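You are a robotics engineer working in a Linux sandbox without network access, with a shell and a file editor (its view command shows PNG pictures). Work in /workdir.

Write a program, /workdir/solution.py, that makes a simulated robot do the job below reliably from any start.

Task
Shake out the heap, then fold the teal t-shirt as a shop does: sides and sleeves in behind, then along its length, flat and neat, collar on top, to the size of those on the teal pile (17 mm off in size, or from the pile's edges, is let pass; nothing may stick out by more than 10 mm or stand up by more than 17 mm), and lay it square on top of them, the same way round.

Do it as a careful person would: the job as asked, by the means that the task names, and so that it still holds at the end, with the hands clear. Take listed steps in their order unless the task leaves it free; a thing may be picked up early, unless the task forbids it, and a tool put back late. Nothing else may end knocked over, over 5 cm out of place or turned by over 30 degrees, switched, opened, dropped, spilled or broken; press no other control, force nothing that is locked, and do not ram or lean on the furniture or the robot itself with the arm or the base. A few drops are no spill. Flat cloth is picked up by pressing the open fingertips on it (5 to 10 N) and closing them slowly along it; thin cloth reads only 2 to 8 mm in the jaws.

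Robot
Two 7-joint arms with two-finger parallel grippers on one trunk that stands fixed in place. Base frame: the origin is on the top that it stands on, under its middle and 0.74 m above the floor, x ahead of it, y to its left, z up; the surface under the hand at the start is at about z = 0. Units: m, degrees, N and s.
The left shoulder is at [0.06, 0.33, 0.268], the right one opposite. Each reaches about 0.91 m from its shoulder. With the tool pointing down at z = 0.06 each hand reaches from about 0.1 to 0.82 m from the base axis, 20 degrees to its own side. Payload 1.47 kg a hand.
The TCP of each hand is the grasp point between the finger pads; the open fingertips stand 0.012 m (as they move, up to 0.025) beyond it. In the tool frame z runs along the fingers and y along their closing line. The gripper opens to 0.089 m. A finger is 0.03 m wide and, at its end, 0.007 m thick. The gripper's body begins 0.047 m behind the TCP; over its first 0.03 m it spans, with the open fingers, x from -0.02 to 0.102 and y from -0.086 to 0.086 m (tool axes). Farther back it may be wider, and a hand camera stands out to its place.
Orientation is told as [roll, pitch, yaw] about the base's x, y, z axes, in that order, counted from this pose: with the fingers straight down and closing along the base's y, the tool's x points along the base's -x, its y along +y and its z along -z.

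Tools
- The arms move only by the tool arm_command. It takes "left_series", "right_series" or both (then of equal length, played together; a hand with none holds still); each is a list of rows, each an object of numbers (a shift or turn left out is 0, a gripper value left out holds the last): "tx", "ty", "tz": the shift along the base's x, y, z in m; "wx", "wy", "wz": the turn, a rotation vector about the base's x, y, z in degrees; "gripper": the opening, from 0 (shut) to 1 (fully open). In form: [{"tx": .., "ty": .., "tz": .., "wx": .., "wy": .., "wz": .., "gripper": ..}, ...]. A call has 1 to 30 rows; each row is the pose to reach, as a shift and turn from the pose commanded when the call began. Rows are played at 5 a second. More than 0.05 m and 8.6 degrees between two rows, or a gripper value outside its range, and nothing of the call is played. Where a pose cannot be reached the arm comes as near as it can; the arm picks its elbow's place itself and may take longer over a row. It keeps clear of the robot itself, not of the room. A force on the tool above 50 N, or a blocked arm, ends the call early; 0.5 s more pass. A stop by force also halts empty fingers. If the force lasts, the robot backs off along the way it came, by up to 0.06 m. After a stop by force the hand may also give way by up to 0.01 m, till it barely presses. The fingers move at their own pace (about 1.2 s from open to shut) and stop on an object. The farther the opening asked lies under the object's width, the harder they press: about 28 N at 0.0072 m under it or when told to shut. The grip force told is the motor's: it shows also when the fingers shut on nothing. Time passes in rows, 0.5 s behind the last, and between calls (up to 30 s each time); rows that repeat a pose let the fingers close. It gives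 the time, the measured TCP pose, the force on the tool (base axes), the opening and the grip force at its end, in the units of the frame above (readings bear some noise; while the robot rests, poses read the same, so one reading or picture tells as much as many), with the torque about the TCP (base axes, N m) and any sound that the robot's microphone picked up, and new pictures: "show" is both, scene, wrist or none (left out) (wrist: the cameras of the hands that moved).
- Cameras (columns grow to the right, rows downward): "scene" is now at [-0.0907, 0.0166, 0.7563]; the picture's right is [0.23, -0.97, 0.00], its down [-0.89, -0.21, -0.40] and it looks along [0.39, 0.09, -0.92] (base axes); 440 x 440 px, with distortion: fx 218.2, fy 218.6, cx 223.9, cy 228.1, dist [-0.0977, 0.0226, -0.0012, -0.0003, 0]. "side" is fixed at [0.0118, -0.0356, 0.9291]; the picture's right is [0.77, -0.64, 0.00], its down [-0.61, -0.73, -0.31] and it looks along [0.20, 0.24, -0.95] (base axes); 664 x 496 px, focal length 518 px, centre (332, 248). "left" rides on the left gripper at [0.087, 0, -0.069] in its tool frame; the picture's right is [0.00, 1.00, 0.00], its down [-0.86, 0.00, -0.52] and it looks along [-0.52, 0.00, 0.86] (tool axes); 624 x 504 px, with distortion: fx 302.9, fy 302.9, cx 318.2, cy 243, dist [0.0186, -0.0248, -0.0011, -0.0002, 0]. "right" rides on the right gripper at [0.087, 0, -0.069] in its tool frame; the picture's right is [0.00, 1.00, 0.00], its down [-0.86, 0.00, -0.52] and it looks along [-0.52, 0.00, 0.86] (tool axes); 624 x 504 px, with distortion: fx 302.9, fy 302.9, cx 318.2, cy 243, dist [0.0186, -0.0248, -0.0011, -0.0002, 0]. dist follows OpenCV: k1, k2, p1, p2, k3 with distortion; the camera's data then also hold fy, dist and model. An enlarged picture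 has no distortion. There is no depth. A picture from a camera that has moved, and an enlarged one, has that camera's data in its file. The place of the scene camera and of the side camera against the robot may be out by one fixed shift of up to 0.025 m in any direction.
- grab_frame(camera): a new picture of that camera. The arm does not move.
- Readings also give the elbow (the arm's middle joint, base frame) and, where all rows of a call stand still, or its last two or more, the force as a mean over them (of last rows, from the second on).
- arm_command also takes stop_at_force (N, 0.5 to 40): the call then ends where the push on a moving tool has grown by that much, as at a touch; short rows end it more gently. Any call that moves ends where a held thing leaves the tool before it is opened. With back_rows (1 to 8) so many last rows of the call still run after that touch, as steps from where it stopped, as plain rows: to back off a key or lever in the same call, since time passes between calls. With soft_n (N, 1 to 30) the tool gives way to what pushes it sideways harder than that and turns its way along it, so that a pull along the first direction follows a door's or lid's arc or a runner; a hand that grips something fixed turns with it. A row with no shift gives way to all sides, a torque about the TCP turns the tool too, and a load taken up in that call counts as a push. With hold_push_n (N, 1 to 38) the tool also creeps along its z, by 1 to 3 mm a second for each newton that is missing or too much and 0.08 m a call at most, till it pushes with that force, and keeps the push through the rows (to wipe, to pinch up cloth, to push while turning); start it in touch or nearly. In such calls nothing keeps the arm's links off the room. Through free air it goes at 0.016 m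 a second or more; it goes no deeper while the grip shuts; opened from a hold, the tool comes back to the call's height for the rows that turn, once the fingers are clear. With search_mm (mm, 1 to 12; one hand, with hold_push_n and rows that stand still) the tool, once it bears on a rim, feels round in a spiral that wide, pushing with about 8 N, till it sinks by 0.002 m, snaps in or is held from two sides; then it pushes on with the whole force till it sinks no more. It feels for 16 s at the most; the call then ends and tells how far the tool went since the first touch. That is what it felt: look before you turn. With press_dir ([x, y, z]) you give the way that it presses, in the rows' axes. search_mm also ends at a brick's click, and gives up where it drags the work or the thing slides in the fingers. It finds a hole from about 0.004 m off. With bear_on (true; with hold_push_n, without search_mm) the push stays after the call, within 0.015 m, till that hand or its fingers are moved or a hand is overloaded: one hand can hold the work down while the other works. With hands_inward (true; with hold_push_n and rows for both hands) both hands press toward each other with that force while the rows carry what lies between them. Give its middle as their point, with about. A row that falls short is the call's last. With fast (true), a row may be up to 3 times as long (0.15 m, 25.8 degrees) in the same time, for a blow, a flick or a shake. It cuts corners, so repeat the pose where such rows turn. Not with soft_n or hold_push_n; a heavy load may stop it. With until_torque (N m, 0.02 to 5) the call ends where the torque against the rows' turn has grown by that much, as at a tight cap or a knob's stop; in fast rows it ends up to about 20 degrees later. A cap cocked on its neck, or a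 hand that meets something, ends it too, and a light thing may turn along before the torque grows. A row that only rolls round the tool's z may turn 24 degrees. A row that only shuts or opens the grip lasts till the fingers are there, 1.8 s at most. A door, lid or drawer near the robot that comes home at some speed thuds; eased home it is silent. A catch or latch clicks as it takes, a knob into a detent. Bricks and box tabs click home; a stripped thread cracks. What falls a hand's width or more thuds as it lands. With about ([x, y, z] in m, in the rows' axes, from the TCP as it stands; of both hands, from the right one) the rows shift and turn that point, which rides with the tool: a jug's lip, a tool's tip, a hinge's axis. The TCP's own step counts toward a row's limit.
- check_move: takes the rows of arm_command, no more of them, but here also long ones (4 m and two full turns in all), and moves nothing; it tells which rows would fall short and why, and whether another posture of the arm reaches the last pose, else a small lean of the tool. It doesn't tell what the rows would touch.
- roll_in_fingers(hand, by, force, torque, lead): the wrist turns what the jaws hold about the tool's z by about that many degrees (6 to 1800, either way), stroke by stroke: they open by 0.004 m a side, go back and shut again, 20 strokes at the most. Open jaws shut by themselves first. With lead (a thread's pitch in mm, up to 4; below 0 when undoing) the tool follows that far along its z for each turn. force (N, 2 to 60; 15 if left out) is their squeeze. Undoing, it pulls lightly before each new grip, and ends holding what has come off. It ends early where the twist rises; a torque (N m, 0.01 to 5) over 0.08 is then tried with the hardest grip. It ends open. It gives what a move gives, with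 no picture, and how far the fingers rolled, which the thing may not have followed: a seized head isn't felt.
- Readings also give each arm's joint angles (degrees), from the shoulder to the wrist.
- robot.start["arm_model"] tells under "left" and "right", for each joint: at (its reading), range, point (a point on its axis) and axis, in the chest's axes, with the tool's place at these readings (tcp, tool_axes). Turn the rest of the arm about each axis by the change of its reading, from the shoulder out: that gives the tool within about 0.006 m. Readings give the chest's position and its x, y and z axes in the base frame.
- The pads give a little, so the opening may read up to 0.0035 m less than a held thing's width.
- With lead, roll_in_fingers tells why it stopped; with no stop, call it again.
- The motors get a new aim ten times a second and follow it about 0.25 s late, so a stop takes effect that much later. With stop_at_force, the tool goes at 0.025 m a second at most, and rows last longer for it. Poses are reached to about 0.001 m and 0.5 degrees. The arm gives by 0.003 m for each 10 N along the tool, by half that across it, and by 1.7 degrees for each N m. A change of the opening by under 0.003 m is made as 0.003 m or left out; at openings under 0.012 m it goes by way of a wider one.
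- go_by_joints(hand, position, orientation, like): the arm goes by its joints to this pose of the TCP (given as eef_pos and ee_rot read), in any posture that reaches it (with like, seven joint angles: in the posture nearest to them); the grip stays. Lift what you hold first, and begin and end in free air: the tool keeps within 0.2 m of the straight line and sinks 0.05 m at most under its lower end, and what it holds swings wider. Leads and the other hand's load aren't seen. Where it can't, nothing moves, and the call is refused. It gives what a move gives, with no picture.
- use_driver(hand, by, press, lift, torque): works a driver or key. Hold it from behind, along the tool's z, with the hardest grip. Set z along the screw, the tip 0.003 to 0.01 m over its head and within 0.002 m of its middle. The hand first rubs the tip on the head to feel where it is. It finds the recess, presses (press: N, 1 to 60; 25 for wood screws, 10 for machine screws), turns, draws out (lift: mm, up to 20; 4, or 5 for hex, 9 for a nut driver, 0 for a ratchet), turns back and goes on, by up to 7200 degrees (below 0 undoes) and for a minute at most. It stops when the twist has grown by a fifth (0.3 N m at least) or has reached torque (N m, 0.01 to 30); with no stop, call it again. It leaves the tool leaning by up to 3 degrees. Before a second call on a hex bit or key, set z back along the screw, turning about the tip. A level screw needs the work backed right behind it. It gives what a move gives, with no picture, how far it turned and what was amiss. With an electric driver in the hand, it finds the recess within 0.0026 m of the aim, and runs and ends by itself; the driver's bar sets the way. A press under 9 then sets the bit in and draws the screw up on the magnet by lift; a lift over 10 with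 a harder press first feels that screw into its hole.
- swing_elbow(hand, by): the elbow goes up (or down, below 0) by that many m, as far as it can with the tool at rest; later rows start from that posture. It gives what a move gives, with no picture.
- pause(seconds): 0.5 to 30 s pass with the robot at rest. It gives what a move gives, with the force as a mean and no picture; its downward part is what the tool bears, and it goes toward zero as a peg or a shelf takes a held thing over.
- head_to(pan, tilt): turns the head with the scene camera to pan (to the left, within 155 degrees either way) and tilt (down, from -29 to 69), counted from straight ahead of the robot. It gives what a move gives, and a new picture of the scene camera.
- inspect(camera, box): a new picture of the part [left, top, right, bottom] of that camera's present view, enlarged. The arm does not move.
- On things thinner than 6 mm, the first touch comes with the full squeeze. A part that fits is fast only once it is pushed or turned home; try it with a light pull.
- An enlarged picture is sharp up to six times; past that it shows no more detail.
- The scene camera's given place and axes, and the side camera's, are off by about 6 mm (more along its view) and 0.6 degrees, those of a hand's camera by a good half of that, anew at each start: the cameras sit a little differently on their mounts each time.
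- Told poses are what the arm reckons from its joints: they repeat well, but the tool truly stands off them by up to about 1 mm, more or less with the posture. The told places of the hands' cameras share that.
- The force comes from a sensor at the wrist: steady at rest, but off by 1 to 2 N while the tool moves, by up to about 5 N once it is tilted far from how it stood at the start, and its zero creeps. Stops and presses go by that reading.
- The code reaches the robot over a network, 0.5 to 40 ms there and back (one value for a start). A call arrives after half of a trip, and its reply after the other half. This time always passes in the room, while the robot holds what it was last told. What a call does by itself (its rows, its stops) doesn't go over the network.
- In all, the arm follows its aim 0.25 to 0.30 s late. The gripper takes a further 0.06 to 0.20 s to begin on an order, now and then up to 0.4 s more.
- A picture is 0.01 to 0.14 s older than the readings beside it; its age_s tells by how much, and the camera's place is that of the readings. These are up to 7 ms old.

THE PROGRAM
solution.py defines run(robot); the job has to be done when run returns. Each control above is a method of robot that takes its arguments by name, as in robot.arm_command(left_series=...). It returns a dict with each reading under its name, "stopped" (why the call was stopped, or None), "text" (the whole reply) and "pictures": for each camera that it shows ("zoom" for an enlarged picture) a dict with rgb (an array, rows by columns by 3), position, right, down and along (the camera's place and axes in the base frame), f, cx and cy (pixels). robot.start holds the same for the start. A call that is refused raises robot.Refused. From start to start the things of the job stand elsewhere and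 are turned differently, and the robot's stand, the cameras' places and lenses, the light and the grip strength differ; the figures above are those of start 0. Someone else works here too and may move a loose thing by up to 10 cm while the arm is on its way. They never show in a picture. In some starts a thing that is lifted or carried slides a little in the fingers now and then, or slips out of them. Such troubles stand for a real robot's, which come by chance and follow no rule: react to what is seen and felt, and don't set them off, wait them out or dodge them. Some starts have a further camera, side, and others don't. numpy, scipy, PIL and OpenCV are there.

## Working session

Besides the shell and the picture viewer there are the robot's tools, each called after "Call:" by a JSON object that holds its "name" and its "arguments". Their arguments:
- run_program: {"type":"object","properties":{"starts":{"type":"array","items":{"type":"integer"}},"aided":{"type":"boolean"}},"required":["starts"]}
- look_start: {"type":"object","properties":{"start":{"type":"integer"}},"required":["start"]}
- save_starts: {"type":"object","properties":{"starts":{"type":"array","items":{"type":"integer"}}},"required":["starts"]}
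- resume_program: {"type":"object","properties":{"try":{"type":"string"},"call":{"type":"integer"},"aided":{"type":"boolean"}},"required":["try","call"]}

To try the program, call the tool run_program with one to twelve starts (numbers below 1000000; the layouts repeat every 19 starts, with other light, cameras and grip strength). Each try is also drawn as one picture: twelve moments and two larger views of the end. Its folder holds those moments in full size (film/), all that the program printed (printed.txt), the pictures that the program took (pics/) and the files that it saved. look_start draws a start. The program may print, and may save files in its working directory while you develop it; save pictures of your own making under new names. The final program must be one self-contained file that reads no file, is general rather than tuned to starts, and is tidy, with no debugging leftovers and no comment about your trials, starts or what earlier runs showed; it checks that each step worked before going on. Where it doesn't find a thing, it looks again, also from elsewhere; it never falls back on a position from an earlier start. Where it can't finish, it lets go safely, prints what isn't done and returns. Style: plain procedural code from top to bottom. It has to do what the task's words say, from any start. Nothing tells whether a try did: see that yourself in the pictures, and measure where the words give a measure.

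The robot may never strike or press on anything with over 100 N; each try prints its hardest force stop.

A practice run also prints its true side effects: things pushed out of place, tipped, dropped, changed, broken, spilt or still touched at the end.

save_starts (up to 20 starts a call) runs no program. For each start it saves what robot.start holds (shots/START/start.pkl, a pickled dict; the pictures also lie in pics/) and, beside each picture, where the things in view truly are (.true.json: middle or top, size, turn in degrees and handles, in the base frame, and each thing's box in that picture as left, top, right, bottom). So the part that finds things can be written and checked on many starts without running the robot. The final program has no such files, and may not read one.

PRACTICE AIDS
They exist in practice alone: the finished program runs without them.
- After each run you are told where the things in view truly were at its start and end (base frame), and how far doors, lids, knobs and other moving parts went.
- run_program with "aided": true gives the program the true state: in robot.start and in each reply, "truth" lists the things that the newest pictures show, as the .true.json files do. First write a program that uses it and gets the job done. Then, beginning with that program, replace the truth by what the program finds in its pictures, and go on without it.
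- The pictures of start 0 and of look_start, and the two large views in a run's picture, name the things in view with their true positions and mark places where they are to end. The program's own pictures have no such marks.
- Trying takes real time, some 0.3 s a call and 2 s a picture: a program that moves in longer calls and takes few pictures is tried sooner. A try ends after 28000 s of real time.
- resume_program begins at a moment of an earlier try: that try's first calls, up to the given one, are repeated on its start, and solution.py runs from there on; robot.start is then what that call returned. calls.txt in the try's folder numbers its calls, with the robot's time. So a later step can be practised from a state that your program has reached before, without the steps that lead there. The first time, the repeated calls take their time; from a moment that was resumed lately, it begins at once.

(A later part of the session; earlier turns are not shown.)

```bash
cd /workdir && cat src/c_see.py
```

```text
# ---------------------------------------------------------------- pictures
def project(pic, P):
    d = np.asarray(P, float) - pic['position']
    z = d @ pic['along']
    x, y = d @ pic['right'] / np.maximum(z, 1e-3), d @ pic['down'] / np.maximum(z, 1e-3)
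    r2 = x * x + y * y
    if pic.get('dist') is not None:
        k1, k2, p1, p2, k3 = pic['dist']
        s = 1 + k1 * r2 + k2 * r2 ** 2 + k3 * r2 ** 3
        x, y = x * s + 2 * p1 * x * y + p2 * (r2 + 2 * x * x), y * s + p1 * (r2 + 2 * y * y) + 2 * p2 * x * y
    uv = np.stack([pic['f'] * x + pic['cx'], pic.get('fy', pic['f']) * y + pic['cy']], -1)
    return np.where(((z < 0.01) | (r2 > 2.6))[..., None], -1e4, uv)


def grid(centre, half, cell):
    """Places on a square of the table, with x along the columns and y along the rows."""
    a = np.arange(-half, half + cell / 2, cell)
    return np.stack(np.meshgrid(centre[0] + a, centre[1] + a), -1)


def sample(pic, image, G, z=0.0):
    """What an image of this picture shows at places of a grid, at height z."""
    uv = project(pic, np.dstack([G, np.broadcast_to(z, G.shape[:2])])).astype(np.float32)
    return cv2.remap(image.astype(np.float32), uv[..., 0], uv[..., 1], cv2.INTER_LINEAR)


def blur(image, sigma):
    return cv2.GaussianBlur(image.astype(np.float32), (0, 0), sigma)


def opened(mask, size):
    return cv2.morphologyEx(mask.astype(np.uint8), cv2.MORPH_OPEN, np.ones((size, size), np.uint8)) > 0


def grown(mask, size):
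    return cv2.dilate(mask.astype(np.uint8), np.ones((size, size), np.uint8)) > 0


def tealness(pic):
    r, g, b = blur(pic['rgb'], 0.8).transpose(2, 0, 1)
    return (np.minimum(g, 1.25 * b) - r) / (g + r + 20)


def shading(pic, fine, coarse):
    light = np.log(pic['rgb'].mean(2) + 5)
    return blur(light, fine) - blur(light, coarse)


def past_fingers(pic):
    """The part of a hand camera's picture that its open fingers leave free."""
    v, u = np.indices(pic['rgb'].shape[:2])
    return clear_of_fingers((u - pic['cx']) / pic['f'], (v - pic['cy']) / pic['f']) > 0


def patches(mask, G, least=0.004):
    """Outlines of the patches in a mask that cover at least that area, the largest first."""
    cell = G[0, 1, 0] - G[0, 0, 0]
    found = cv2.findContours(mask.astype(np.uint8), cv2.RETR_EXTERNAL, cv2.CHAIN_APPROX_NONE)[0]
    found = sorted((c for c in found if cv2.contourArea(c) * cell ** 2 >= least), key=cv2.contourArea, reverse=True)
    return [G[c[:, 0, 1], c[:, 0, 0]] for c in found]


def filled(o, G):
    cells = np.round((o - G[0, 0]) / (G[0, 1, 0] - G[0, 0, 0])).astype(np.int32)
    return cv2.fillPoly(np.zeros(G.shape[:2], np.uint8), [cells], 1) > 0


def area(o):
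    return cv2.contourArea(o.astype(np.float32))


def depth_in(o, p):
    return cv2.pointPolygonTest(o.astype(np.float32), (float(p[0]), float(p[1])), True)


def extent(o, p, u, half=0.008):
    """How far an outline reaches from p along u, within a narrow lane."""
    lane = np.abs((o - p) @ left_of(u)) < half
    if not lane.any():
        raise Spoilt('the cloth does not lie as it should')
    far = (o[lane] - p) @ u
    return float(np.median(far[far > far.max() - 0.02]))


def straightest(points, guess, span, both=True, cell=0.001):
    """The direction near a guess along which the points (and, with both, across which) line up best."""
    def sharpness(a):
        bins = [np.bincount(((c - c.min()) / cell).astype(int) + 8, minlength=1) for c in (points @ unit(a + 90), points @ unit(a))]
        return sum(np.sum(np.convolve(b, np.hanning(11)) ** 2) for b in bins[:1 + both])
    return max(guess + np.arange(-span, span + 0.1, 0.5), key=sharpness)


def heights(pics, G, low, high):
    """Height of the surface over a grid, from two pictures of a hand camera."""
    grains = [shading(pic, 0.8, 3) for pic in pics]
    levels = np.arange(low, high, 0.0015)
    scores = []
    for z in levels:
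        a, b = (sample(pic, grain, G, z) for pic, grain in zip(pics, grains))
        scores.append(blur(a * b, 5) / np.sqrt(blur(a * a, 5) * blur(b * b, 5) + 1e-12))
    return cv2.medianBlur(levels[np.argmax(scores, 0)].astype(np.float32), 5)


# ---------------------------------------------------------------- the table
ROOM = grid([0.4, 0.2], 0.95, 0.01)


def past_robot(pic):
    """The part of a picture that the arms and the mast leave free."""
    chains = [(np.array([[0, 0, 0], [-0.02, 0, 0.68]]), 0.045)]
    for h in HANDS:
        tcp, _, joints, _ = forward(h, S['last'][h + '_joint angles'])
        chains.append((np.vstack([np.r_[BASE[h], 0], joints[1:], tcp]), 0.095))
    free = np.ones(pic['rgb'].shape[:2], np.uint8)
    for chain, radius in chains:
        for p in np.linspace(chain[:-1], chain[1:], 12).reshape(-1, 3):
            u, v = project(pic, p)
            depth = (p - pic['position']) @ pic['along']
            if u > -1e3 and depth > 0.3:
                cv2.circle(free, (int(u), int(v)), int(pic['f'] * radius / depth), 0, -1)
    return free > 0


def top_view(pic, usable):
    """A picture laid on the table's plane: what it sees, its warmth, its greenness and its teal."""
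    r, g, b = np.log(blur(pic['rgb'], 1.0) + 3).transpose(2, 0, 1)
    return dict(seen=sample(pic, usable, ROOM) > 0.99, warm=sample(pic, r - b, ROOM),
                green=sample(pic, blur(g - 0.6 * r - 0.4 * b, 1.5), ROOM), teal=sample(pic, tealness(pic), ROOM) > 0.06)


def edge_lengths(view, normal):
    """For each offset along a normal, the length of line at which the table's colour gives way to another."""
    def at(name, k):
        return cv2.warpAffine(view[name].astype(np.float32), np.c_[np.eye(2), -k * normal], view[name].shape[::-1])
    usable = (at('plain', -1.5) > 0.99) & (at('plain', 1.5) > 0.99) & (at('warm', -1.5) > view['wood'] - 0.15)
    step = sum(np.clip((at(name, -1.5) - at(name, 1.5))[usable] / size, -1, 1) for name, size in (('warm', 0.2), ('green', 0.04)))
    return np.bincount(np.round(ROOM[usable] @ normal / 0.01).astype(int) + 200, step, 400) * 0.005


def table_edges(head_views, hand_views, near):
    """The table's edges as (outward normal, offset, wall). A wall is the one at the table's 'back' or one at an 'end'."""
    views = []
    for view in head_views + hand_views:
        plain = view['seen'] & ~grown(view['teal'], 5)
        close = plain & (norm(ROOM - near) < 0.45)
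        if close.sum() > 200:
            wood = np.percentile(view['warm'][close], 70)
            views.append(dict(view, wood=wood, plain=plain & ~grown(view['warm'] > wood + 0.4, 5), rough=any(view is v for v in head_views)))
    def lengths(a):
        return sum(np.convolve(edge_lengths(v, unit(a)), [0.1, 0.25, 0.3, 0.25, 0.1] if v['rough'] else [1.0], 'same') for v in views)
    def strength(a):
        return sum(lengths(a + turn).max() ** 2 for turn in (0, 90, 180, 270))
    along = max(np.arange(0.0, 90.0, 2.0), key=strength)
    along = max(along + np.arange(-1.5, 1.6, 0.5), key=strength)
    lines = []
    for a in along + np.array([0, 90, 180, 270]):
        found = lengths(a)
        found[:int(max(p @ unit(a) for p in (near, *BASE.values())) / 0.01) + 208] = 0
        k = np.argmax(found * np.linspace(1.6, 0.4, 400))
        if found[k] > 0.04:
            lines.append((unit(a), (k - 200) * 0.01))
    over = np.array([ROOM @ normal - offset for normal, offset in lines])
    edges = []
    for i, (normal, offset) in enumerate(lines):
        beyond = (over[i] > 0.03) & (over[i] < 0.25) & (np.delete(over, i, 0) < -0.05).all(0)
        before = (over < -0.03).all(0) & (over[i] > -0.25)
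        drops = [np.median(tones[before & v['plain']], 0) - tones[beyond & v['plain']]
                 for v in views if (before & v['plain']).any() for tones in [np.dstack([v['warm'] - 4.5 * v['green'], v['green']])]]
        if sum(map(len, drops)) > 50:
            (greyer, redder), (all_greyer, _) = np.percentile(np.concatenate(drops), [50, 20], axis=0)
            log('   edge', int(angle(normal)), round(offset, 2), round(greyer, 2), round(redder, 3))  #dbg
            if greyer > 0.11 or redder > 0.012:
                edges.append((normal, offset, bool(greyer > 0.11 and all_greyer > 0.04)))
    backs = [wall and any(not w and n @ normal < -0.9 and o + offset < 1.0 for n, o, w in edges) for normal, offset, wall in edges]
    return [(normal, offset, wall and ('back' if back or not any(backs) else 'end')) for (normal, offset, wall), back in zip(edges, backs)]


# ---------------------------------------------------------------- the shirt in a picture
def body_frame(o, e):
    """Middle of the hem, direction to the collar and the body's width, from an outline and a rough direction."""
    for _ in range(2):
        s = o @ e - np.percentile(o @ e, 5)
        sides = o[(s > 0.035) & (s < 0.19)]
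        if len(sides) < 20:
            raise Spoilt('the shirt does not lie open')
        e = unit(straightest(sides, angle(e), 20, both=False))
    t = sides @ left_of(e)
    mid = (t.max() + t.min()) / 2
    low, high = np.median(t[t < mid]), np.median(t[t > mid])
    centre = (sides @ e).mean() * e + (low + high) / 2 * left_of(e)
    return centre - extent(o, centre, -e, 0.07) * e, e, high - low


def print_mask(teal, red, inside):
    return ~grown(~inside, 5) & (teal < 0.55 * np.median(teal[inside])) & (red > 1.2 * np.median(red[inside]))


def printed(pic, o, z):
    """Outlines of the print within a piece of teal cloth, the largest first."""
    G = grid(middle(o), np.ptp(o, axis=0).max() / 2 + 0.01, 0.001)
    return patches(print_mask(sample(pic, tealness(pic), G, z), sample(pic, pic['rgb'][..., 0], G, z), filled(o, G)), G, 1e-5)


def print_pose(pic, o, z):
    """Middle of the printed disc and the direction across the wings in it, if they show."""
    marks = printed(pic, o, z)
    if not marks or not 0.004 < area(marks[0]) < 0.011:
        return None
    G = grid(middle(marks[0]), 0.09, 0.001)
    emblem = filled(marks[0], G)
    disc = cv2.morphologyEx(emblem.astype(np.uint8), cv2.MORPH_OPEN, cv2.getStructuringElement(cv2.MORPH_ELLIPSE, (51, 51))) > 0
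    wings = G[emblem & ~grown(disc, 11)]
    if not disc.any() or len(wings) < 30:
        return None
    return G[disc].mean(0), np.linalg.svd(wings - wings.mean(0), full_matrices=False)[2][1]
```

```bash
cd /workdir && sed -n 1,450p src/d_job.py
```

```text
# ---------------------------------------------------------------- looking about
def picture(robot, camera):
    reply = robot.grab_frame(camera=camera)
    truth(reply)  #dbg
    return reply['pictures'][camera]


def look_from_above(robot, points, height, hands=HANDS, sway=0.0):
    h, V = viewpoint(points, height, hands, sway)
    travel(robot, {h: V, OTHER[h]: resting(OTHER[h])} if len(hands) == 2 else {h: V}, FULL)
    return (h, V), picture(robot, h)


def turn_head(robot, target):
    d = np.asarray(target) - S['head']
    reply = robot.head_to(pan=float(angle(d)), tilt=float(min(np.degrees(np.arctan2(-d[2], norm(d[:2]))), 66.0)))
    return take_reading(reply)['pictures']['scene']


def on_table(p):
    """How far places lie inside the table's edges."""
    return np.min([offset - p @ normal for normal, offset, _ in S['edges']] + [0.95 - norm(p - [0.06, 0.0])], 0)


def off_pile(p):
    """How far places lie outside the pile."""
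    if not S.get('pile'):
        return np.ones(np.shape(p)[:-1])
    pile = S['pile']
    return np.maximum(np.abs((p - pile['centre']) @ pile['up']) - pile['length'] / 2,
                      np.abs((p - pile['centre']) @ left_of(pile['up'])) - pile['width'] / 2)


def off_clutter(p):
    """How far places lie from the other things on the table."""
    cells = np.clip(np.round((p - ROOM[0, 0]) / 0.01).astype(int), 0, len(ROOM) - 1)
    return S['clutter'][cells[..., 1], cells[..., 0]]


def obstacles(p):
    """How far places lie from the table's edges, the robot and the other things."""
    gaps = [offset - p @ normal - (0.035 if wall else 0.0) for normal, offset, wall in S['edges']]
    gaps += [norm(p - base) - 0.085 for base in BASE.values()] + [norm(p - [0.02, 0.0]) - 0.11]
    return np.min(gaps + [off_clutter(p) - 0.02], 0)


def clearance(p):
    """How far places lie from all that the spread shirt has to keep off."""
    return np.minimum(obstacles(p), off_pile(p) - 0.02)


def teal_patches(pic, G, z):
    return patches(opened((sample(pic, tealness(pic), G, z) > 0.06) & (on_table(G) > -0.06) & (off_pile(G) > 0.012), 3), G)


def head_search(robot):
    """Rough place of the loose shirt, from the head."""
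    travel(robot, {h: resting(h) for h in HANDS}, FULL)
    for a in (0, 50, -50):
        pic = turn_head(robot, np.r_[0.4 * unit(a), 0])
        found = patches((sample(pic, tealness(pic), ROOM, 0.02) > 0.06) & (on_table(ROOM) > -0.05) & (off_pile(ROOM) > 0.05), ROOM)
        if found:
            return widened(found[0], 0.04)
    raise Spoilt('the shirt is nowhere to be seen')


def widened(o, by):
    return o + by * normed(o - middle(o))


def see_shirt(robot, name='', z=0.003):
    """A picture of the whole shirt from above, and its outline."""
    if S['seen'] is None:
        for attempt in range(4):
            _, pic = look_from_above(robot, S['shirt'], np.clip(0.3 + 0.45 * np.ptp(S['shirt'], axis=0).max(), 0.4, 0.53))
            G = grid(middle(S['shirt']), 0.45, 0.002)
            found = teal_patches(pic, G, z)
            if not found:
                S['shirt'] = head_search(robot)
                continue
            o = found[0]
            keep(name, pic, o, z)  #dbg
            cut = filled(o, G) & grown(sample(pic, past_fingers(pic), G, z) < 0.5, 3)
            S['shirt'], S['seen'] = np.vstack([o] + [ring(p, 0.06) for p in G[cut][::10]]), (pic, o)
            if not cut.any() or attempt > 1:
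                break
    if S['seen'] is None:
        raise Spoilt('the shirt is nowhere to be seen')
    return S['seen']


def relief(robot, view, centre, low, high, name=''):
    """Two pictures from either side of a viewpoint, a grid over a place and the heights there."""
    h, V = view
    aside = np.r_[0.035 * unit(V[3] + 90), 0, 0, 0, 0]
    if norm((V + aside - S['aim'][h])[:2]) > norm((V - aside - S['aim'][h])[:2]):
        aside = -aside
    travel(robot, {h: V + aside, OTHER[h]: resting(OTHER[h])}, FULL)
    pics = [picture(robot, h)]
    glide(robot, {h: S['aim'][h] - 2 * aside}, {h: S['aim'][h] - 2 * aside})
    pics.append(picture(robot, h))
    G = grid(centre, 0.18, 0.001)
    H = heights(pics, G, low - 0.006, high)
    keep_relief(name, pics, G, H, low)  #dbg
    return pics, G, H


def pile_in(pic, near, top):
    """The pile's place, direction and size, if it shows in this picture."""
    G = grid(near, 0.4, 0.002)
    for o in patches(opened((sample(pic, tealness(pic), G, top - 0.01) > 0.06) & (on_table(G) > -0.06), 3), G, 0.025):
        pose = print_pose(pic, o, top)
        if pose and area(o) < 0.06 and area(o) > 0.85 * np.prod(cv2.minAreaRect(o.astype(np.float32))[1]):
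            disc, up = pose
            up = up * np.sign(extent(o, disc, up, 0.05) - extent(o, disc, -up, 0.05))
            back, front = extent(o, disc, -up, 0.05), ((o - disc) @ up).max()
            width = sum(extent(o, disc, side * left_of(up), 0.05) for side in (1, -1))
            return dict(centre=disc + (front - back) / 2 * up, up=up, length=front + back + 0.006, width=width + 0.006, top=top)


def note_clutter(view):
    """Adds the things that a view shows on the table, apart from the teal ones, to the map of distances from them."""
    table = view['seen'] & (on_table(ROOM) > 0.04)
    teal = np.any([filled(cv2.convexHull(o.astype(np.float32))[:, 0], ROOM) for o in patches(view['teal'], ROOM, 0.001)] + [view['teal']], 0)
    if (table & ~teal).sum() > 300:
        clutter = opened(table & ~teal & (view['warm'] > np.median(view['warm'][table & ~teal]) + 0.6), 4)
        S['clutter'] = np.minimum(S['clutter'], cv2.distanceTransform((~clutter).astype(np.uint8), cv2.DIST_L2, 5) * 0.01)
        log('clutter', clutter.sum(), *((ROOM[clutter].min(0), ROOM[clutter].max(0)) if clutter.any() else ())) if clutter.any() else 0  #dbg


def find_pile(robot, guesses, unseen=None):
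    """Looks at the likely places, then at the parts of the table not yet seen, till the pile is found."""
    guesses, unseen = list(guesses), on_table(ROOM) > 0.08 if unseen is None else unseen
    for _ in range(6):
        target = guesses.pop(0) if guesses else ROOM[np.unravel_index(blur(unseen, 9).argmax(), unseen.shape)]
        stand, pic = look_from_above(robot, ring(target, 0.16), 0.4, sway=0.035)
        view = top_view(pic, past_fingers(pic) & past_robot(pic))
        note_clutter(view)
        unseen = unseen & ~view['seen'] & (norm(ROOM - target) > 0.1)
        save('search', pic['rgb'][::2, ::2, ::-1])  #dbg
        pile = pile_in(pic, target, S['top'])
        if pile:
            log('pile', {k: np.round(v, 3).tolist() for k, v in pile.items()}, round(angle(pile['up']), 1))  #dbg
            return dict(pile, view=stand)
        guesses += [middle(o) for o in patches(view['teal'] & (on_table(ROOM) > 0), ROOM, 0.008)
                    if min(norm(middle(o) - p) for p in [target] + guesses) > 0.05 and norm(middle(o) - middle(S['shirt'])) > 0.15]
    raise Spoilt('the pile is nowhere to be seen')


def gauge_pile(robot):
    """Measures the pile's height, and with it its place and size anew."""
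    pile = S['pile']
    pics, G, H = relief(robot, pile['view'], pile['centre'], 0.0, 0.09, 'pile')
    S['top'] = float(np.median(H[norm(G - pile['centre']) < 0.07]))
    seen = [pile_in(pic, pile['centre'], S['top']) or pile for pic in pics]
    pile.update({key: np.mean([one[key] for one in seen], 0) for key in ('centre', 'up', 'length', 'width')}, top=S['top'])
    log('gauged', {k: np.round(v, 3).tolist() for k, v in pile.items() if k != 'view'}, round(angle(pile['up']), 1))  #dbg


def survey(robot):
    """Finds the table's edges, the heap, the pile and the other things."""
    pics = robot.start['pictures']
    S['head'] = np.array(pics['scene']['position'])
    heads = [pics['scene']] + [turn_head(robot, np.r_[0.3 * unit(a), 0]) for a in (65, -40)]
    heads = [top_view(pic, past_robot(pic)) for pic in heads]
    hands = [top_view(pics[h], past_robot(pics[h]) & past_fingers(pics[h])) for h in HANDS]
    S['edges'] = table_edges(heads, hands, np.array([0.25, 0.1]))
    inside = on_table(ROOM) > 0
    teal = patches(heads[0]['teal'] & inside, ROOM, 0.0015) or patches(np.any([v['teal'] for v in heads + hands], 0) & inside, ROOM, 0.0015)
    if not teal:
        raise Spoilt('no teal cloth is to be seen')
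    prints = [np.sum(filled(o, ROOM) & ~heads[0]['teal']) > 25 for o in teal]
    loose = int(np.argmin(prints))
    S['shirt'] = ring(middle(teal[loose]), 0.16)
    seen = np.any([v['seen'] for v in heads + hands], 0)
    S['clutter'] = np.ones(ROOM.shape[:2])
    for view in heads:
        note_clutter(view)
    log('shirt', [np.round(middle(o), 2) for o in teal], prints)  #dbg
    for h in HANDS[::-1]:
        jump(robot, h, resting(h))
    S['top'] = 0.04
    unseen = (on_table(ROOM) > 0.08) & ~seen & (np.min([norm(ROOM - p) for p in (*BASE.values(), [0, 0])], 0) > 0.14)
    S['pile'] = find_pile(robot, [middle(o) for k, o in enumerate(teal) if k != loose and area(o) > 0.015], unseen)
    gauge_pile(robot)


# ---------------------------------------------------------------- shaking out
BODY_WIDTH, BODY_LENGTH, SHOULDER_LENGTH = 0.32, 0.43, 0.406       # the last is taken 0.09 m beside the middle
FOOTPRINT = np.array([(s, side * t) for side in (1, -1) for s, t in ((-0.22, 0.0), (-0.22, 0.08), (-0.22, 0.16), (-0.15, 0.16), (-0.08, 0.16), (0.0, 0.165),
                                                                     (0.07, 0.2), (0.125, 0.2), (0.17, 0.13), (0.215, 0.05), (0.1, 0.06), (-0.08, 0.06))])
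HIGH = 0.37
# Places along the spread shirt and heights of the hands as they lay it by its sleeves, and by its hem.
BY_SLEEVES = ((-0.1, 0.355), (-0.2, 0.35), (-0.18, 0.30), (-0.075, 0.18), (0.045, 0.04), (0.11, 0.006))
BY_HEM = ((-0.17, 0.08), (-0.05, 0.3), (0.08, 0.45), (0.23, 0.445), (0.19, 0.40), (0.06, 0.25), (-0.1, 0.06), (-0.2, 0.006))


def footprint(centre, e):
    return centre + FOOTPRINT[:, :1] * e + FOOTPRINT[:, 1:] * left_of(e)


def working_room(centre, e):
    """How much room (below 0) the hands lack to lay the shirt out at this place and make its folds there."""
    d = left_of(e)
    def room(folds, spins):
        ways = [arc((centre + s0 * e + t0 * d, centre + s1 * e + t1 * d, along, 0.01), 3, 0.5, 0) for s0, t0, s1, t1, along in folds]
        return max(share_out(ways, 12, spins)[0], -0.03)
    needed = [room([(-0.228, t, 0.17, t, d) for t in (0.072, -0.072)], NO_SPINS) + 0.004]
    needed += [room([(0.1, side * 0.2, 0.1, -side * 0.01, e), (-0.2, side * 0.155, -0.2, side * 0.04, e)], CORNER_SPINS) for side in (1, -1)]
    for half, stroke in ((0.235, BY_SLEEVES[1::2]), (0.145, BY_HEM[3::2])):
        needed += [min(slack(h, V), norm(V[:2] - BASE[h]) - 0.14) for s, z in stroke for h, V in holding([(centre + s * e, z)], S['sign'] * e, half)[0].items()]
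    log('   place', np.round(centre, 2), round(angle(e)), np.round(needed, 3)) if P.get('v') else 0  #dbg
    return min(min(needed) - 0.016, 0)


def work_place():
    """Middle and direction for the spread shirt. It is turned over on its way to the pile, so its collar points against the pile's."""
    S['sign'] = -1 if S['pile']['up'][0] > 0 else 1
    C = ROOM[(on_table(ROOM) > 0.15) & (ROOM[..., 0] > 0.25)]
    options = []
    for a in np.arange(-40.0, 41.0, 10.0):
        e, across = S['sign'] * unit(a), unit(a + 90)
        reach = np.array([norm(C + s * e + side * 0.07 * across - BASE[h]) for s in (-0.21, 0.2) for h, side in zip(HANDS, (1, -1))])
        sides = np.max([np.min([np.maximum(norm(C + 0.1 * e + 0.2 * side * across - BASE[h]), norm(C - 0.2 * e + 0.15 * side * across - BASE[OTHER[h]]))
                                for h in HANDS], 0) for side in (1, -1)], 0)
        clear = clearance(footprint(C[:, None], e)).min(1)
        score = (np.minimum(clear, 0.015) + 0.2 * np.minimum(reach.min(0) - 0.28, 0) - 0.15 * np.maximum(np.maximum(reach.max(0), sides), 0.74)
                 - 2e-4 * abs(a) - 3e-4 * max(abs(wrap(angle(-e) - angle(S['pile']['up']))) - 35, 0))
        for _ in range(4):
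            k = np.argmax(score + 0.01 * clear - 0.02 * reach.max(0))
            options.append((score[k], C[k], e))
            score[norm(C - C[k]) < 0.016] = -1
    best = None
    for bound, centre, e in sorted(options, key=lambda option: -option[0])[:14]:
        if best is None or bound > best[0] + 0.002:
            score = bound + working_room(centre, e)
            best = (score, centre, e) if best is None or score > best[0] else best
    log('work place', np.round(best[1], 3), round(angle(best[2])), round(best[0], 3))  #dbg
    return best[1:]


def shaking_place():
    """Where the shirt is held up: over the work place, and turned so that the head sees one of its faces."""
    centre, e = S['place']
    view = angle(centre - S['head'][:2])
    return centre, unit(np.clip(angle(S['sign'] * e), view - 25, view + 25))


def end_of(o, tip, toward):
    """A place to pinch at a tip of the cloth, and the way inward from it."""
    q = o[norm(o - tip) < 0.035].mean(0)
    inward = normed(toward - q)
    return q + 0.006 * inward, inward


SPINS = (0.0, 30.0, -30.0, 60.0, -60.0)
CORNER_SPINS = (0.0,), (0.0, 25.0, -25.0, 50.0, -50.0)


def end_stance(q, inward):
    return np.array([[q[0], q[1], 0.002, angle(inward), 0, 0]])


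def reach_ends(ends, orders=(HANDS, HANDS[::-1])):
    """The room and the stances for taking two ends of the cloth at once and lifting them."""
    options = []
    for order in orders:
        room, ways = share_out([end_stance(*end) for end in ends], spins=(SPINS, SPINS), orders=[order])
        grips = {h: V[0] for h, V in ways.items()}
        options.append((min(room, room_along(lifting(grips)[0]) + 0.012) if room > 0 else room, grips))
    return max(options, key=lambda option: option[0])


def pinch_ends(robot, ends, orders=(HANDS, HANDS[::-1]), least=0.005):
    """Takes two ends of the cloth at once, if there is room for that."""
    room, grips = reach_ends(ends, orders)
    log('both ends: room', round(room, 3), {h: np.round(V, 2).tolist() for h, V in grips.items()})  #dbg
    if room > least:
        pinch(robot, grips, {h: inward for h, (_, inward) in zip(grips, ends)}, 0.03, push=6.0)
    return room > least


def draw_out(robot, ends):
    """Takes one end with one hand and draws the cloth out in a line, then takes the end that trails with the other."""
    centre, ahead = shaking_place()
    options = []
    for (h, side), ((end, inward), (other, _)) in itertools.product(zip(HANDS, (1, -1)), (ends, ends[::-1])):
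        V, room, _ = (best[0] for best in postures(h, end_stance(end, inward), 1, SPINS))
        u = unit(angle(end - other) + np.arange(-40.0, 41.0, 5.0))
        goals, tails = other + 0.5 * u, other + 0.18 * u
        rooms = np.min([clearance(other + k * u) + 0.08 - 0.2 * k for k in (0.25, 0.4, 0.5)] + [norm(goals - base) - 0.3 for base in BASE.values()]
                       + [0.72 - norm(tails - BASE[OTHER[h]]), 0.65 - norm(goals - BASE[h]), 0.1 * side * u[:, 1]], 0)
        k = np.argmax(np.minimum(rooms, 0.04) + 0.03 * u @ u[8])
        across = side * left_of(ahead)
        aloft = [np.r_[end, 0.3], np.r_[centre - 0.15 * across, 0.38], np.r_[centre - 0.02 * across, 0.25], np.r_[centre + 0.24 * across, 0.06]]
        for bound, way, cam, behind in ((rooms[k], [np.r_[goals[k], 0.06]], V[0, 3], goals[k] + 0.3 * normed(end - goals[k])),
                                        (0.01 - 1e-3 * norm(end - BASE[h]), aloft, np.clip(V[0, 3], -60, 60), centre - 0.16 * across)):
            way = [V[0], raised(V[0], 0.035) - np.r_[0.03 * inward, 0, 0, 0, 0], *free_way(h, through(way, 0.09), cam)]
            free = room_along([{h: W, OTHER[h]: resting(OTHER[h])} for W in way]) + 0.008
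            options.append((min(room, bound, free), h, way, inward, behind))
    room, h, way, inward, behind = max(options, key=lambda option: option[0])
    goal, second = way[-1][:2], OTHER[h]
    log('draw', h, np.round(goal, 3), round(room, 3), len(way))  #dbg
    if room < 0:
        raise Spoilt('the shirt is out of reach')
    travel(robot, {h: raised(way[0], HOVER), second: resting(second)}, 0.03)
    pinch(robot, {h: way[0]}, {h: inward}, 0.03, push=5.5)
    glide(robot, *[{h: W} for W in way[1:]])
    _, pic = look_from_above(robot, ring(behind, 0.17), 0.42, [second])
    found = teal_patches(pic, grid(behind, 0.4, 0.002), 0.003)
    if not found or opening(h) < 0.001:
        raise Halt('the shirt slipped from the hand')
    o = found[0]
    keep('dragged', pic, o, 0.003)  #dbg
    q, inward = end_of(o, o[norm(o - goal).argmax()], goal)
    V, rooms, costs = postures(second, end_stance(q, inward), 25, SPINS)
    rooms = np.minimum(rooms, apart(limbs(second, V[:, 0])[0], limbs(h, S['aim'][h])[0]))
    if rooms.max() < 0.005:
        raise Halt('the trailing end is out of reach')
    pinch(robot, {second: V[np.argmax(rooms - costs), 0]}, {second: inward}, 0.03, push=5.5)


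def take_heap(robot):
    """Takes the two ends of the cloth that lie farthest apart."""
    _, o = see_shirt(robot, 'heap')
    spans = norm(o[:, None] - o[None])
    ends = [end_of(o, o[k], middle(o)) for k in np.unravel_index(spans.argmax(), spans.shape)]
    if not pinch_ends(robot, ends):
        draw_out(robot, ends)


def holding(marks, ahead, half, cams=(None, None), spacing=0.04):
    """Legs for both hands, side by side, through marks (place, height)."""
    points = through([np.r_[p, z] for p, z in marks], spacing)
    ways = [free_way(h, points + np.r_[side * half * left_of(ahead), 0], cam) for h, side, cam in zip(HANDS, (1, -1), cams)]
    return [dict(zip(HANDS, pair)) for pair in zip(*ways)]


def lifting(grips):
    """Legs that bring both hands from their grips to holding the shirt up, their half distance and their cameras' directions there."""
    centre, ahead = shaking_place()
    turn = wrap(angle(left_of(ahead)) - angle(grips['left'] - grips['right']))
    cams = []
    for h, side in zip(HANDS, (1, -1)):
        az = angle(centre + side * 0.2 * left_of(ahead) - BASE[h])
        cams.append(az + np.clip(grips[h][3] + turn - az, -100, 100))
    half = np.clip(norm(grips['left'][:2] - grips['right'][:2]) / 2, 0.12, 0.19)
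    return [{h: raised(grips[h], 0.05) for h in HANDS}] + holding([(centre, 0.25), (centre, HIGH)], ahead, half, cams, 0.2), half, cams


def lettering(rgb, G):
    """How plainly pale lettering shows under the disc, in an upright view of the hanging shirt (G: sideways, downward)."""
    r, g, b = blur(rgb, 0.8).transpose(2, 0, 1)
    found = patches(opened(tealness(dict(rgb=rgb)) > 0.025, 5), G)
    if not found:
        return 0.0
    o = found[0]
    top = np.mean([o[np.argmin(o[:, 1] + 3 * np.abs(o[:, 0] - t)), 1] for t in (-0.1, 0.1)])
    inside = filled(cv2.convexHull(o.astype(np.float32))[:, 0], G) & (np.abs(G[..., 0]) < 0.1) & (np.abs(G[..., 1] - top - 0.08) < 0.075)
    disc = opened(inside & (r > 1.4 * b) & (r > 1.3 * np.median(r[inside])), 7)
    x, bottom = (np.median(G[disc][:, 0]), G[disc][:, 1].max()) if disc.any() else (0.0, top + 0.02)
    bright, pale = (cv2.morphologyEx(image, cv2.MORPH_TOPHAT, np.ones((17, 1), np.uint8)) for image in (np.log(r + 5), 3 * r / (g + 5)))
    band = (np.abs(G[..., 1] - bottom - 0.024) < 0.022) & (np.abs(G[..., 0] - x) < 0.05) & ~grown(disc, 7)
    return np.median((np.minimum(bright, pale) * band).max(0)[band.any(0)])


def front_shows(robot):
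    """Whether the front of the held shirt faces the head."""
    centre, ahead = shaking_place()
    G = grid([0.0, 0.1], 0.2, 0.002)
    places = np.dstack([centre + G[..., :1] * left_of(ahead), HIGH - G[..., 1]])
    pic = turn_head(robot, np.r_[centre, HIGH - 0.15])
    uv = np.clip(project(pic, places).reshape(-1, 2), 0, np.array(pic['rgb'].shape[1::-1]) - 1)
    pic = robot.inspect(camera='scene', box=[int(a) for a in np.r_[uv.min(0), uv.max(0)]])['pictures']['zoom']
    rgb = sample(pic, pic['rgb'], places[..., :2], places[..., 2])
    save('hang', rgb[..., ::-1])  #dbg
    log('lettering', round(lettering(rgb, G), 2))  #dbg
    return lettering(rgb, G) > 0.27


def hold_up(robot):
    """Lifts the shirt by the two ends held, stretches it and shakes it. Returns the hands' half distance and their cameras' directions."""
    centre, ahead = shaking_place()
    legs, half, cams = lifting(S['aim'])
    glide(robot, *legs)
    slackened = force('right') - force('left')
    pull = 0.0
    while half < 0.29 and pull < 1.6:
        half += 0.02 if pull < 0.5 else 0.01
        glide(robot, *holding([(centre, HIGH)], ahead, half, cams))
        pull = (force('right') - force('left') - slackened)[:2] @ left_of(ahead) / 2
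    log('stretch', round(half, 3), round(pull, 1))  #dbg
    if pull < 1.0:
        raise Halt('the shirt is not held by both hands')
    half -= 0.006
    top = holding([(centre, HIGH)], ahead, half, cams)[0]
    low = {h: V + np.r_[0.02 * ahead, -0.07, 0, 0, 0] for h, V in top.items()}
    glide(robot, low, top, low, top, step=0.14, turn=24, fast=True)
    return half, cams


def setting_down(line, u, order, half):
    """Legs that turn the held shirt till its ends lie on a line, the first hand's farther along u, and set them down."""
    centre, ahead = shaking_place()
    side = 1 if order == HANDS else -1
    turn = wrap(angle(side * u) - angle(left_of(ahead)))
    legs = [dict(S['aim'])]
    for k, z, apart_by in ((0.25, 0.33, 0.18), (0.6, 0.25, 0.18), (0.9, 0.16, half), (1.0, 0.05, half), (1.0, 0.01, half)):
        cams = [S['aim'][h][3] + k * (wrap(angle(line + (1 if h == order[0] else -1) * half * u - BASE[h])) - S['aim'][h][3]) for h in HANDS]
        legs += holding([(centre + k * (line - centre), z)], unit(angle(ahead) + k * turn), apart_by, cams)
    return legs


def change_hands(robot):
    """Sets the sleeves down, one beyond the other, and takes each with the other hand. This turns the shirt round."""
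    centre, _ = shaking_place()
    options = []
    for shift, swing, half in itertools.product(grid([0, 0], 0.06, 0.06).reshape(-1, 2), (0, -12, 12), (0.2, 0.17)):
        line = centre + shift
        u = unit(angle(line - [0.06, 0.0]) + swing)
        clear = clearance(line + np.outer([-half, 0, half], u)).min()
        reach = max(norm(line + half * u - base) for base in BASE.values())
        options.append((min(clear - 0.04, 0) - 0.2 * max(reach, 0.72) - 0.05 * abs(line[1]) + 0.2 * half - 2e-4 * abs(swing), line, u, half))
    best = None
    for bound, line, u, half in sorted(options, key=lambda option: -option[0])[:10]:
        for order in (HANDS, HANDS[::-1]):
            if best is None or bound + 0.016 > best[0]:
                legs = setting_down(line, u, order, half)
                room = room_along(legs)
                if best is None or bound + room > best[0]:
                    room = min(room, reach_ends([(line + half * u, -u), (line - half * u, u)], [order[::-1]])[0], 0.016)
                    best = (bound + room, legs, u, order, room) if best is None or bound + room > best[0] else best
    _, legs, u, order, room = best
    log('change hands: room', round(room, 3), order, {h: np.round(V, 2).tolist() for h, V in legs[-1].items()}, S['last']['time'])  #dbg
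    glide(robot, *legs[1:])
    tips = [S['aim'][h][:2] for h in order]
    past_slips(robot, dict(S['aim'], gap=0.025, rows=3), {h: raised(V, 0.06) for h, V in S['aim'].items()})
    S['shirt'], S['seen'] = np.vstack([ring(p, r) for p, r in zip(tips + [np.mean(tips, 0)], (0.04, 0.04, 0.17))]), None
    _, o = see_shirt(robot, 'turned')
    ends = [end_of(o, o[np.argmax(o @ (side * u) - norm(o - tip))], middle(o)) for tip, side in zip(tips, (1, -1))]
    if not pinch_ends(robot, ends, [order[::-1]], 0.0):
        raise Spoilt('the sleeves are out of reach')


def spread(robot):
    """Holds the shirt up by its sleeves, shakes it and lays it face down."""
    take_heap(robot)
    for attempt in range(3):
```

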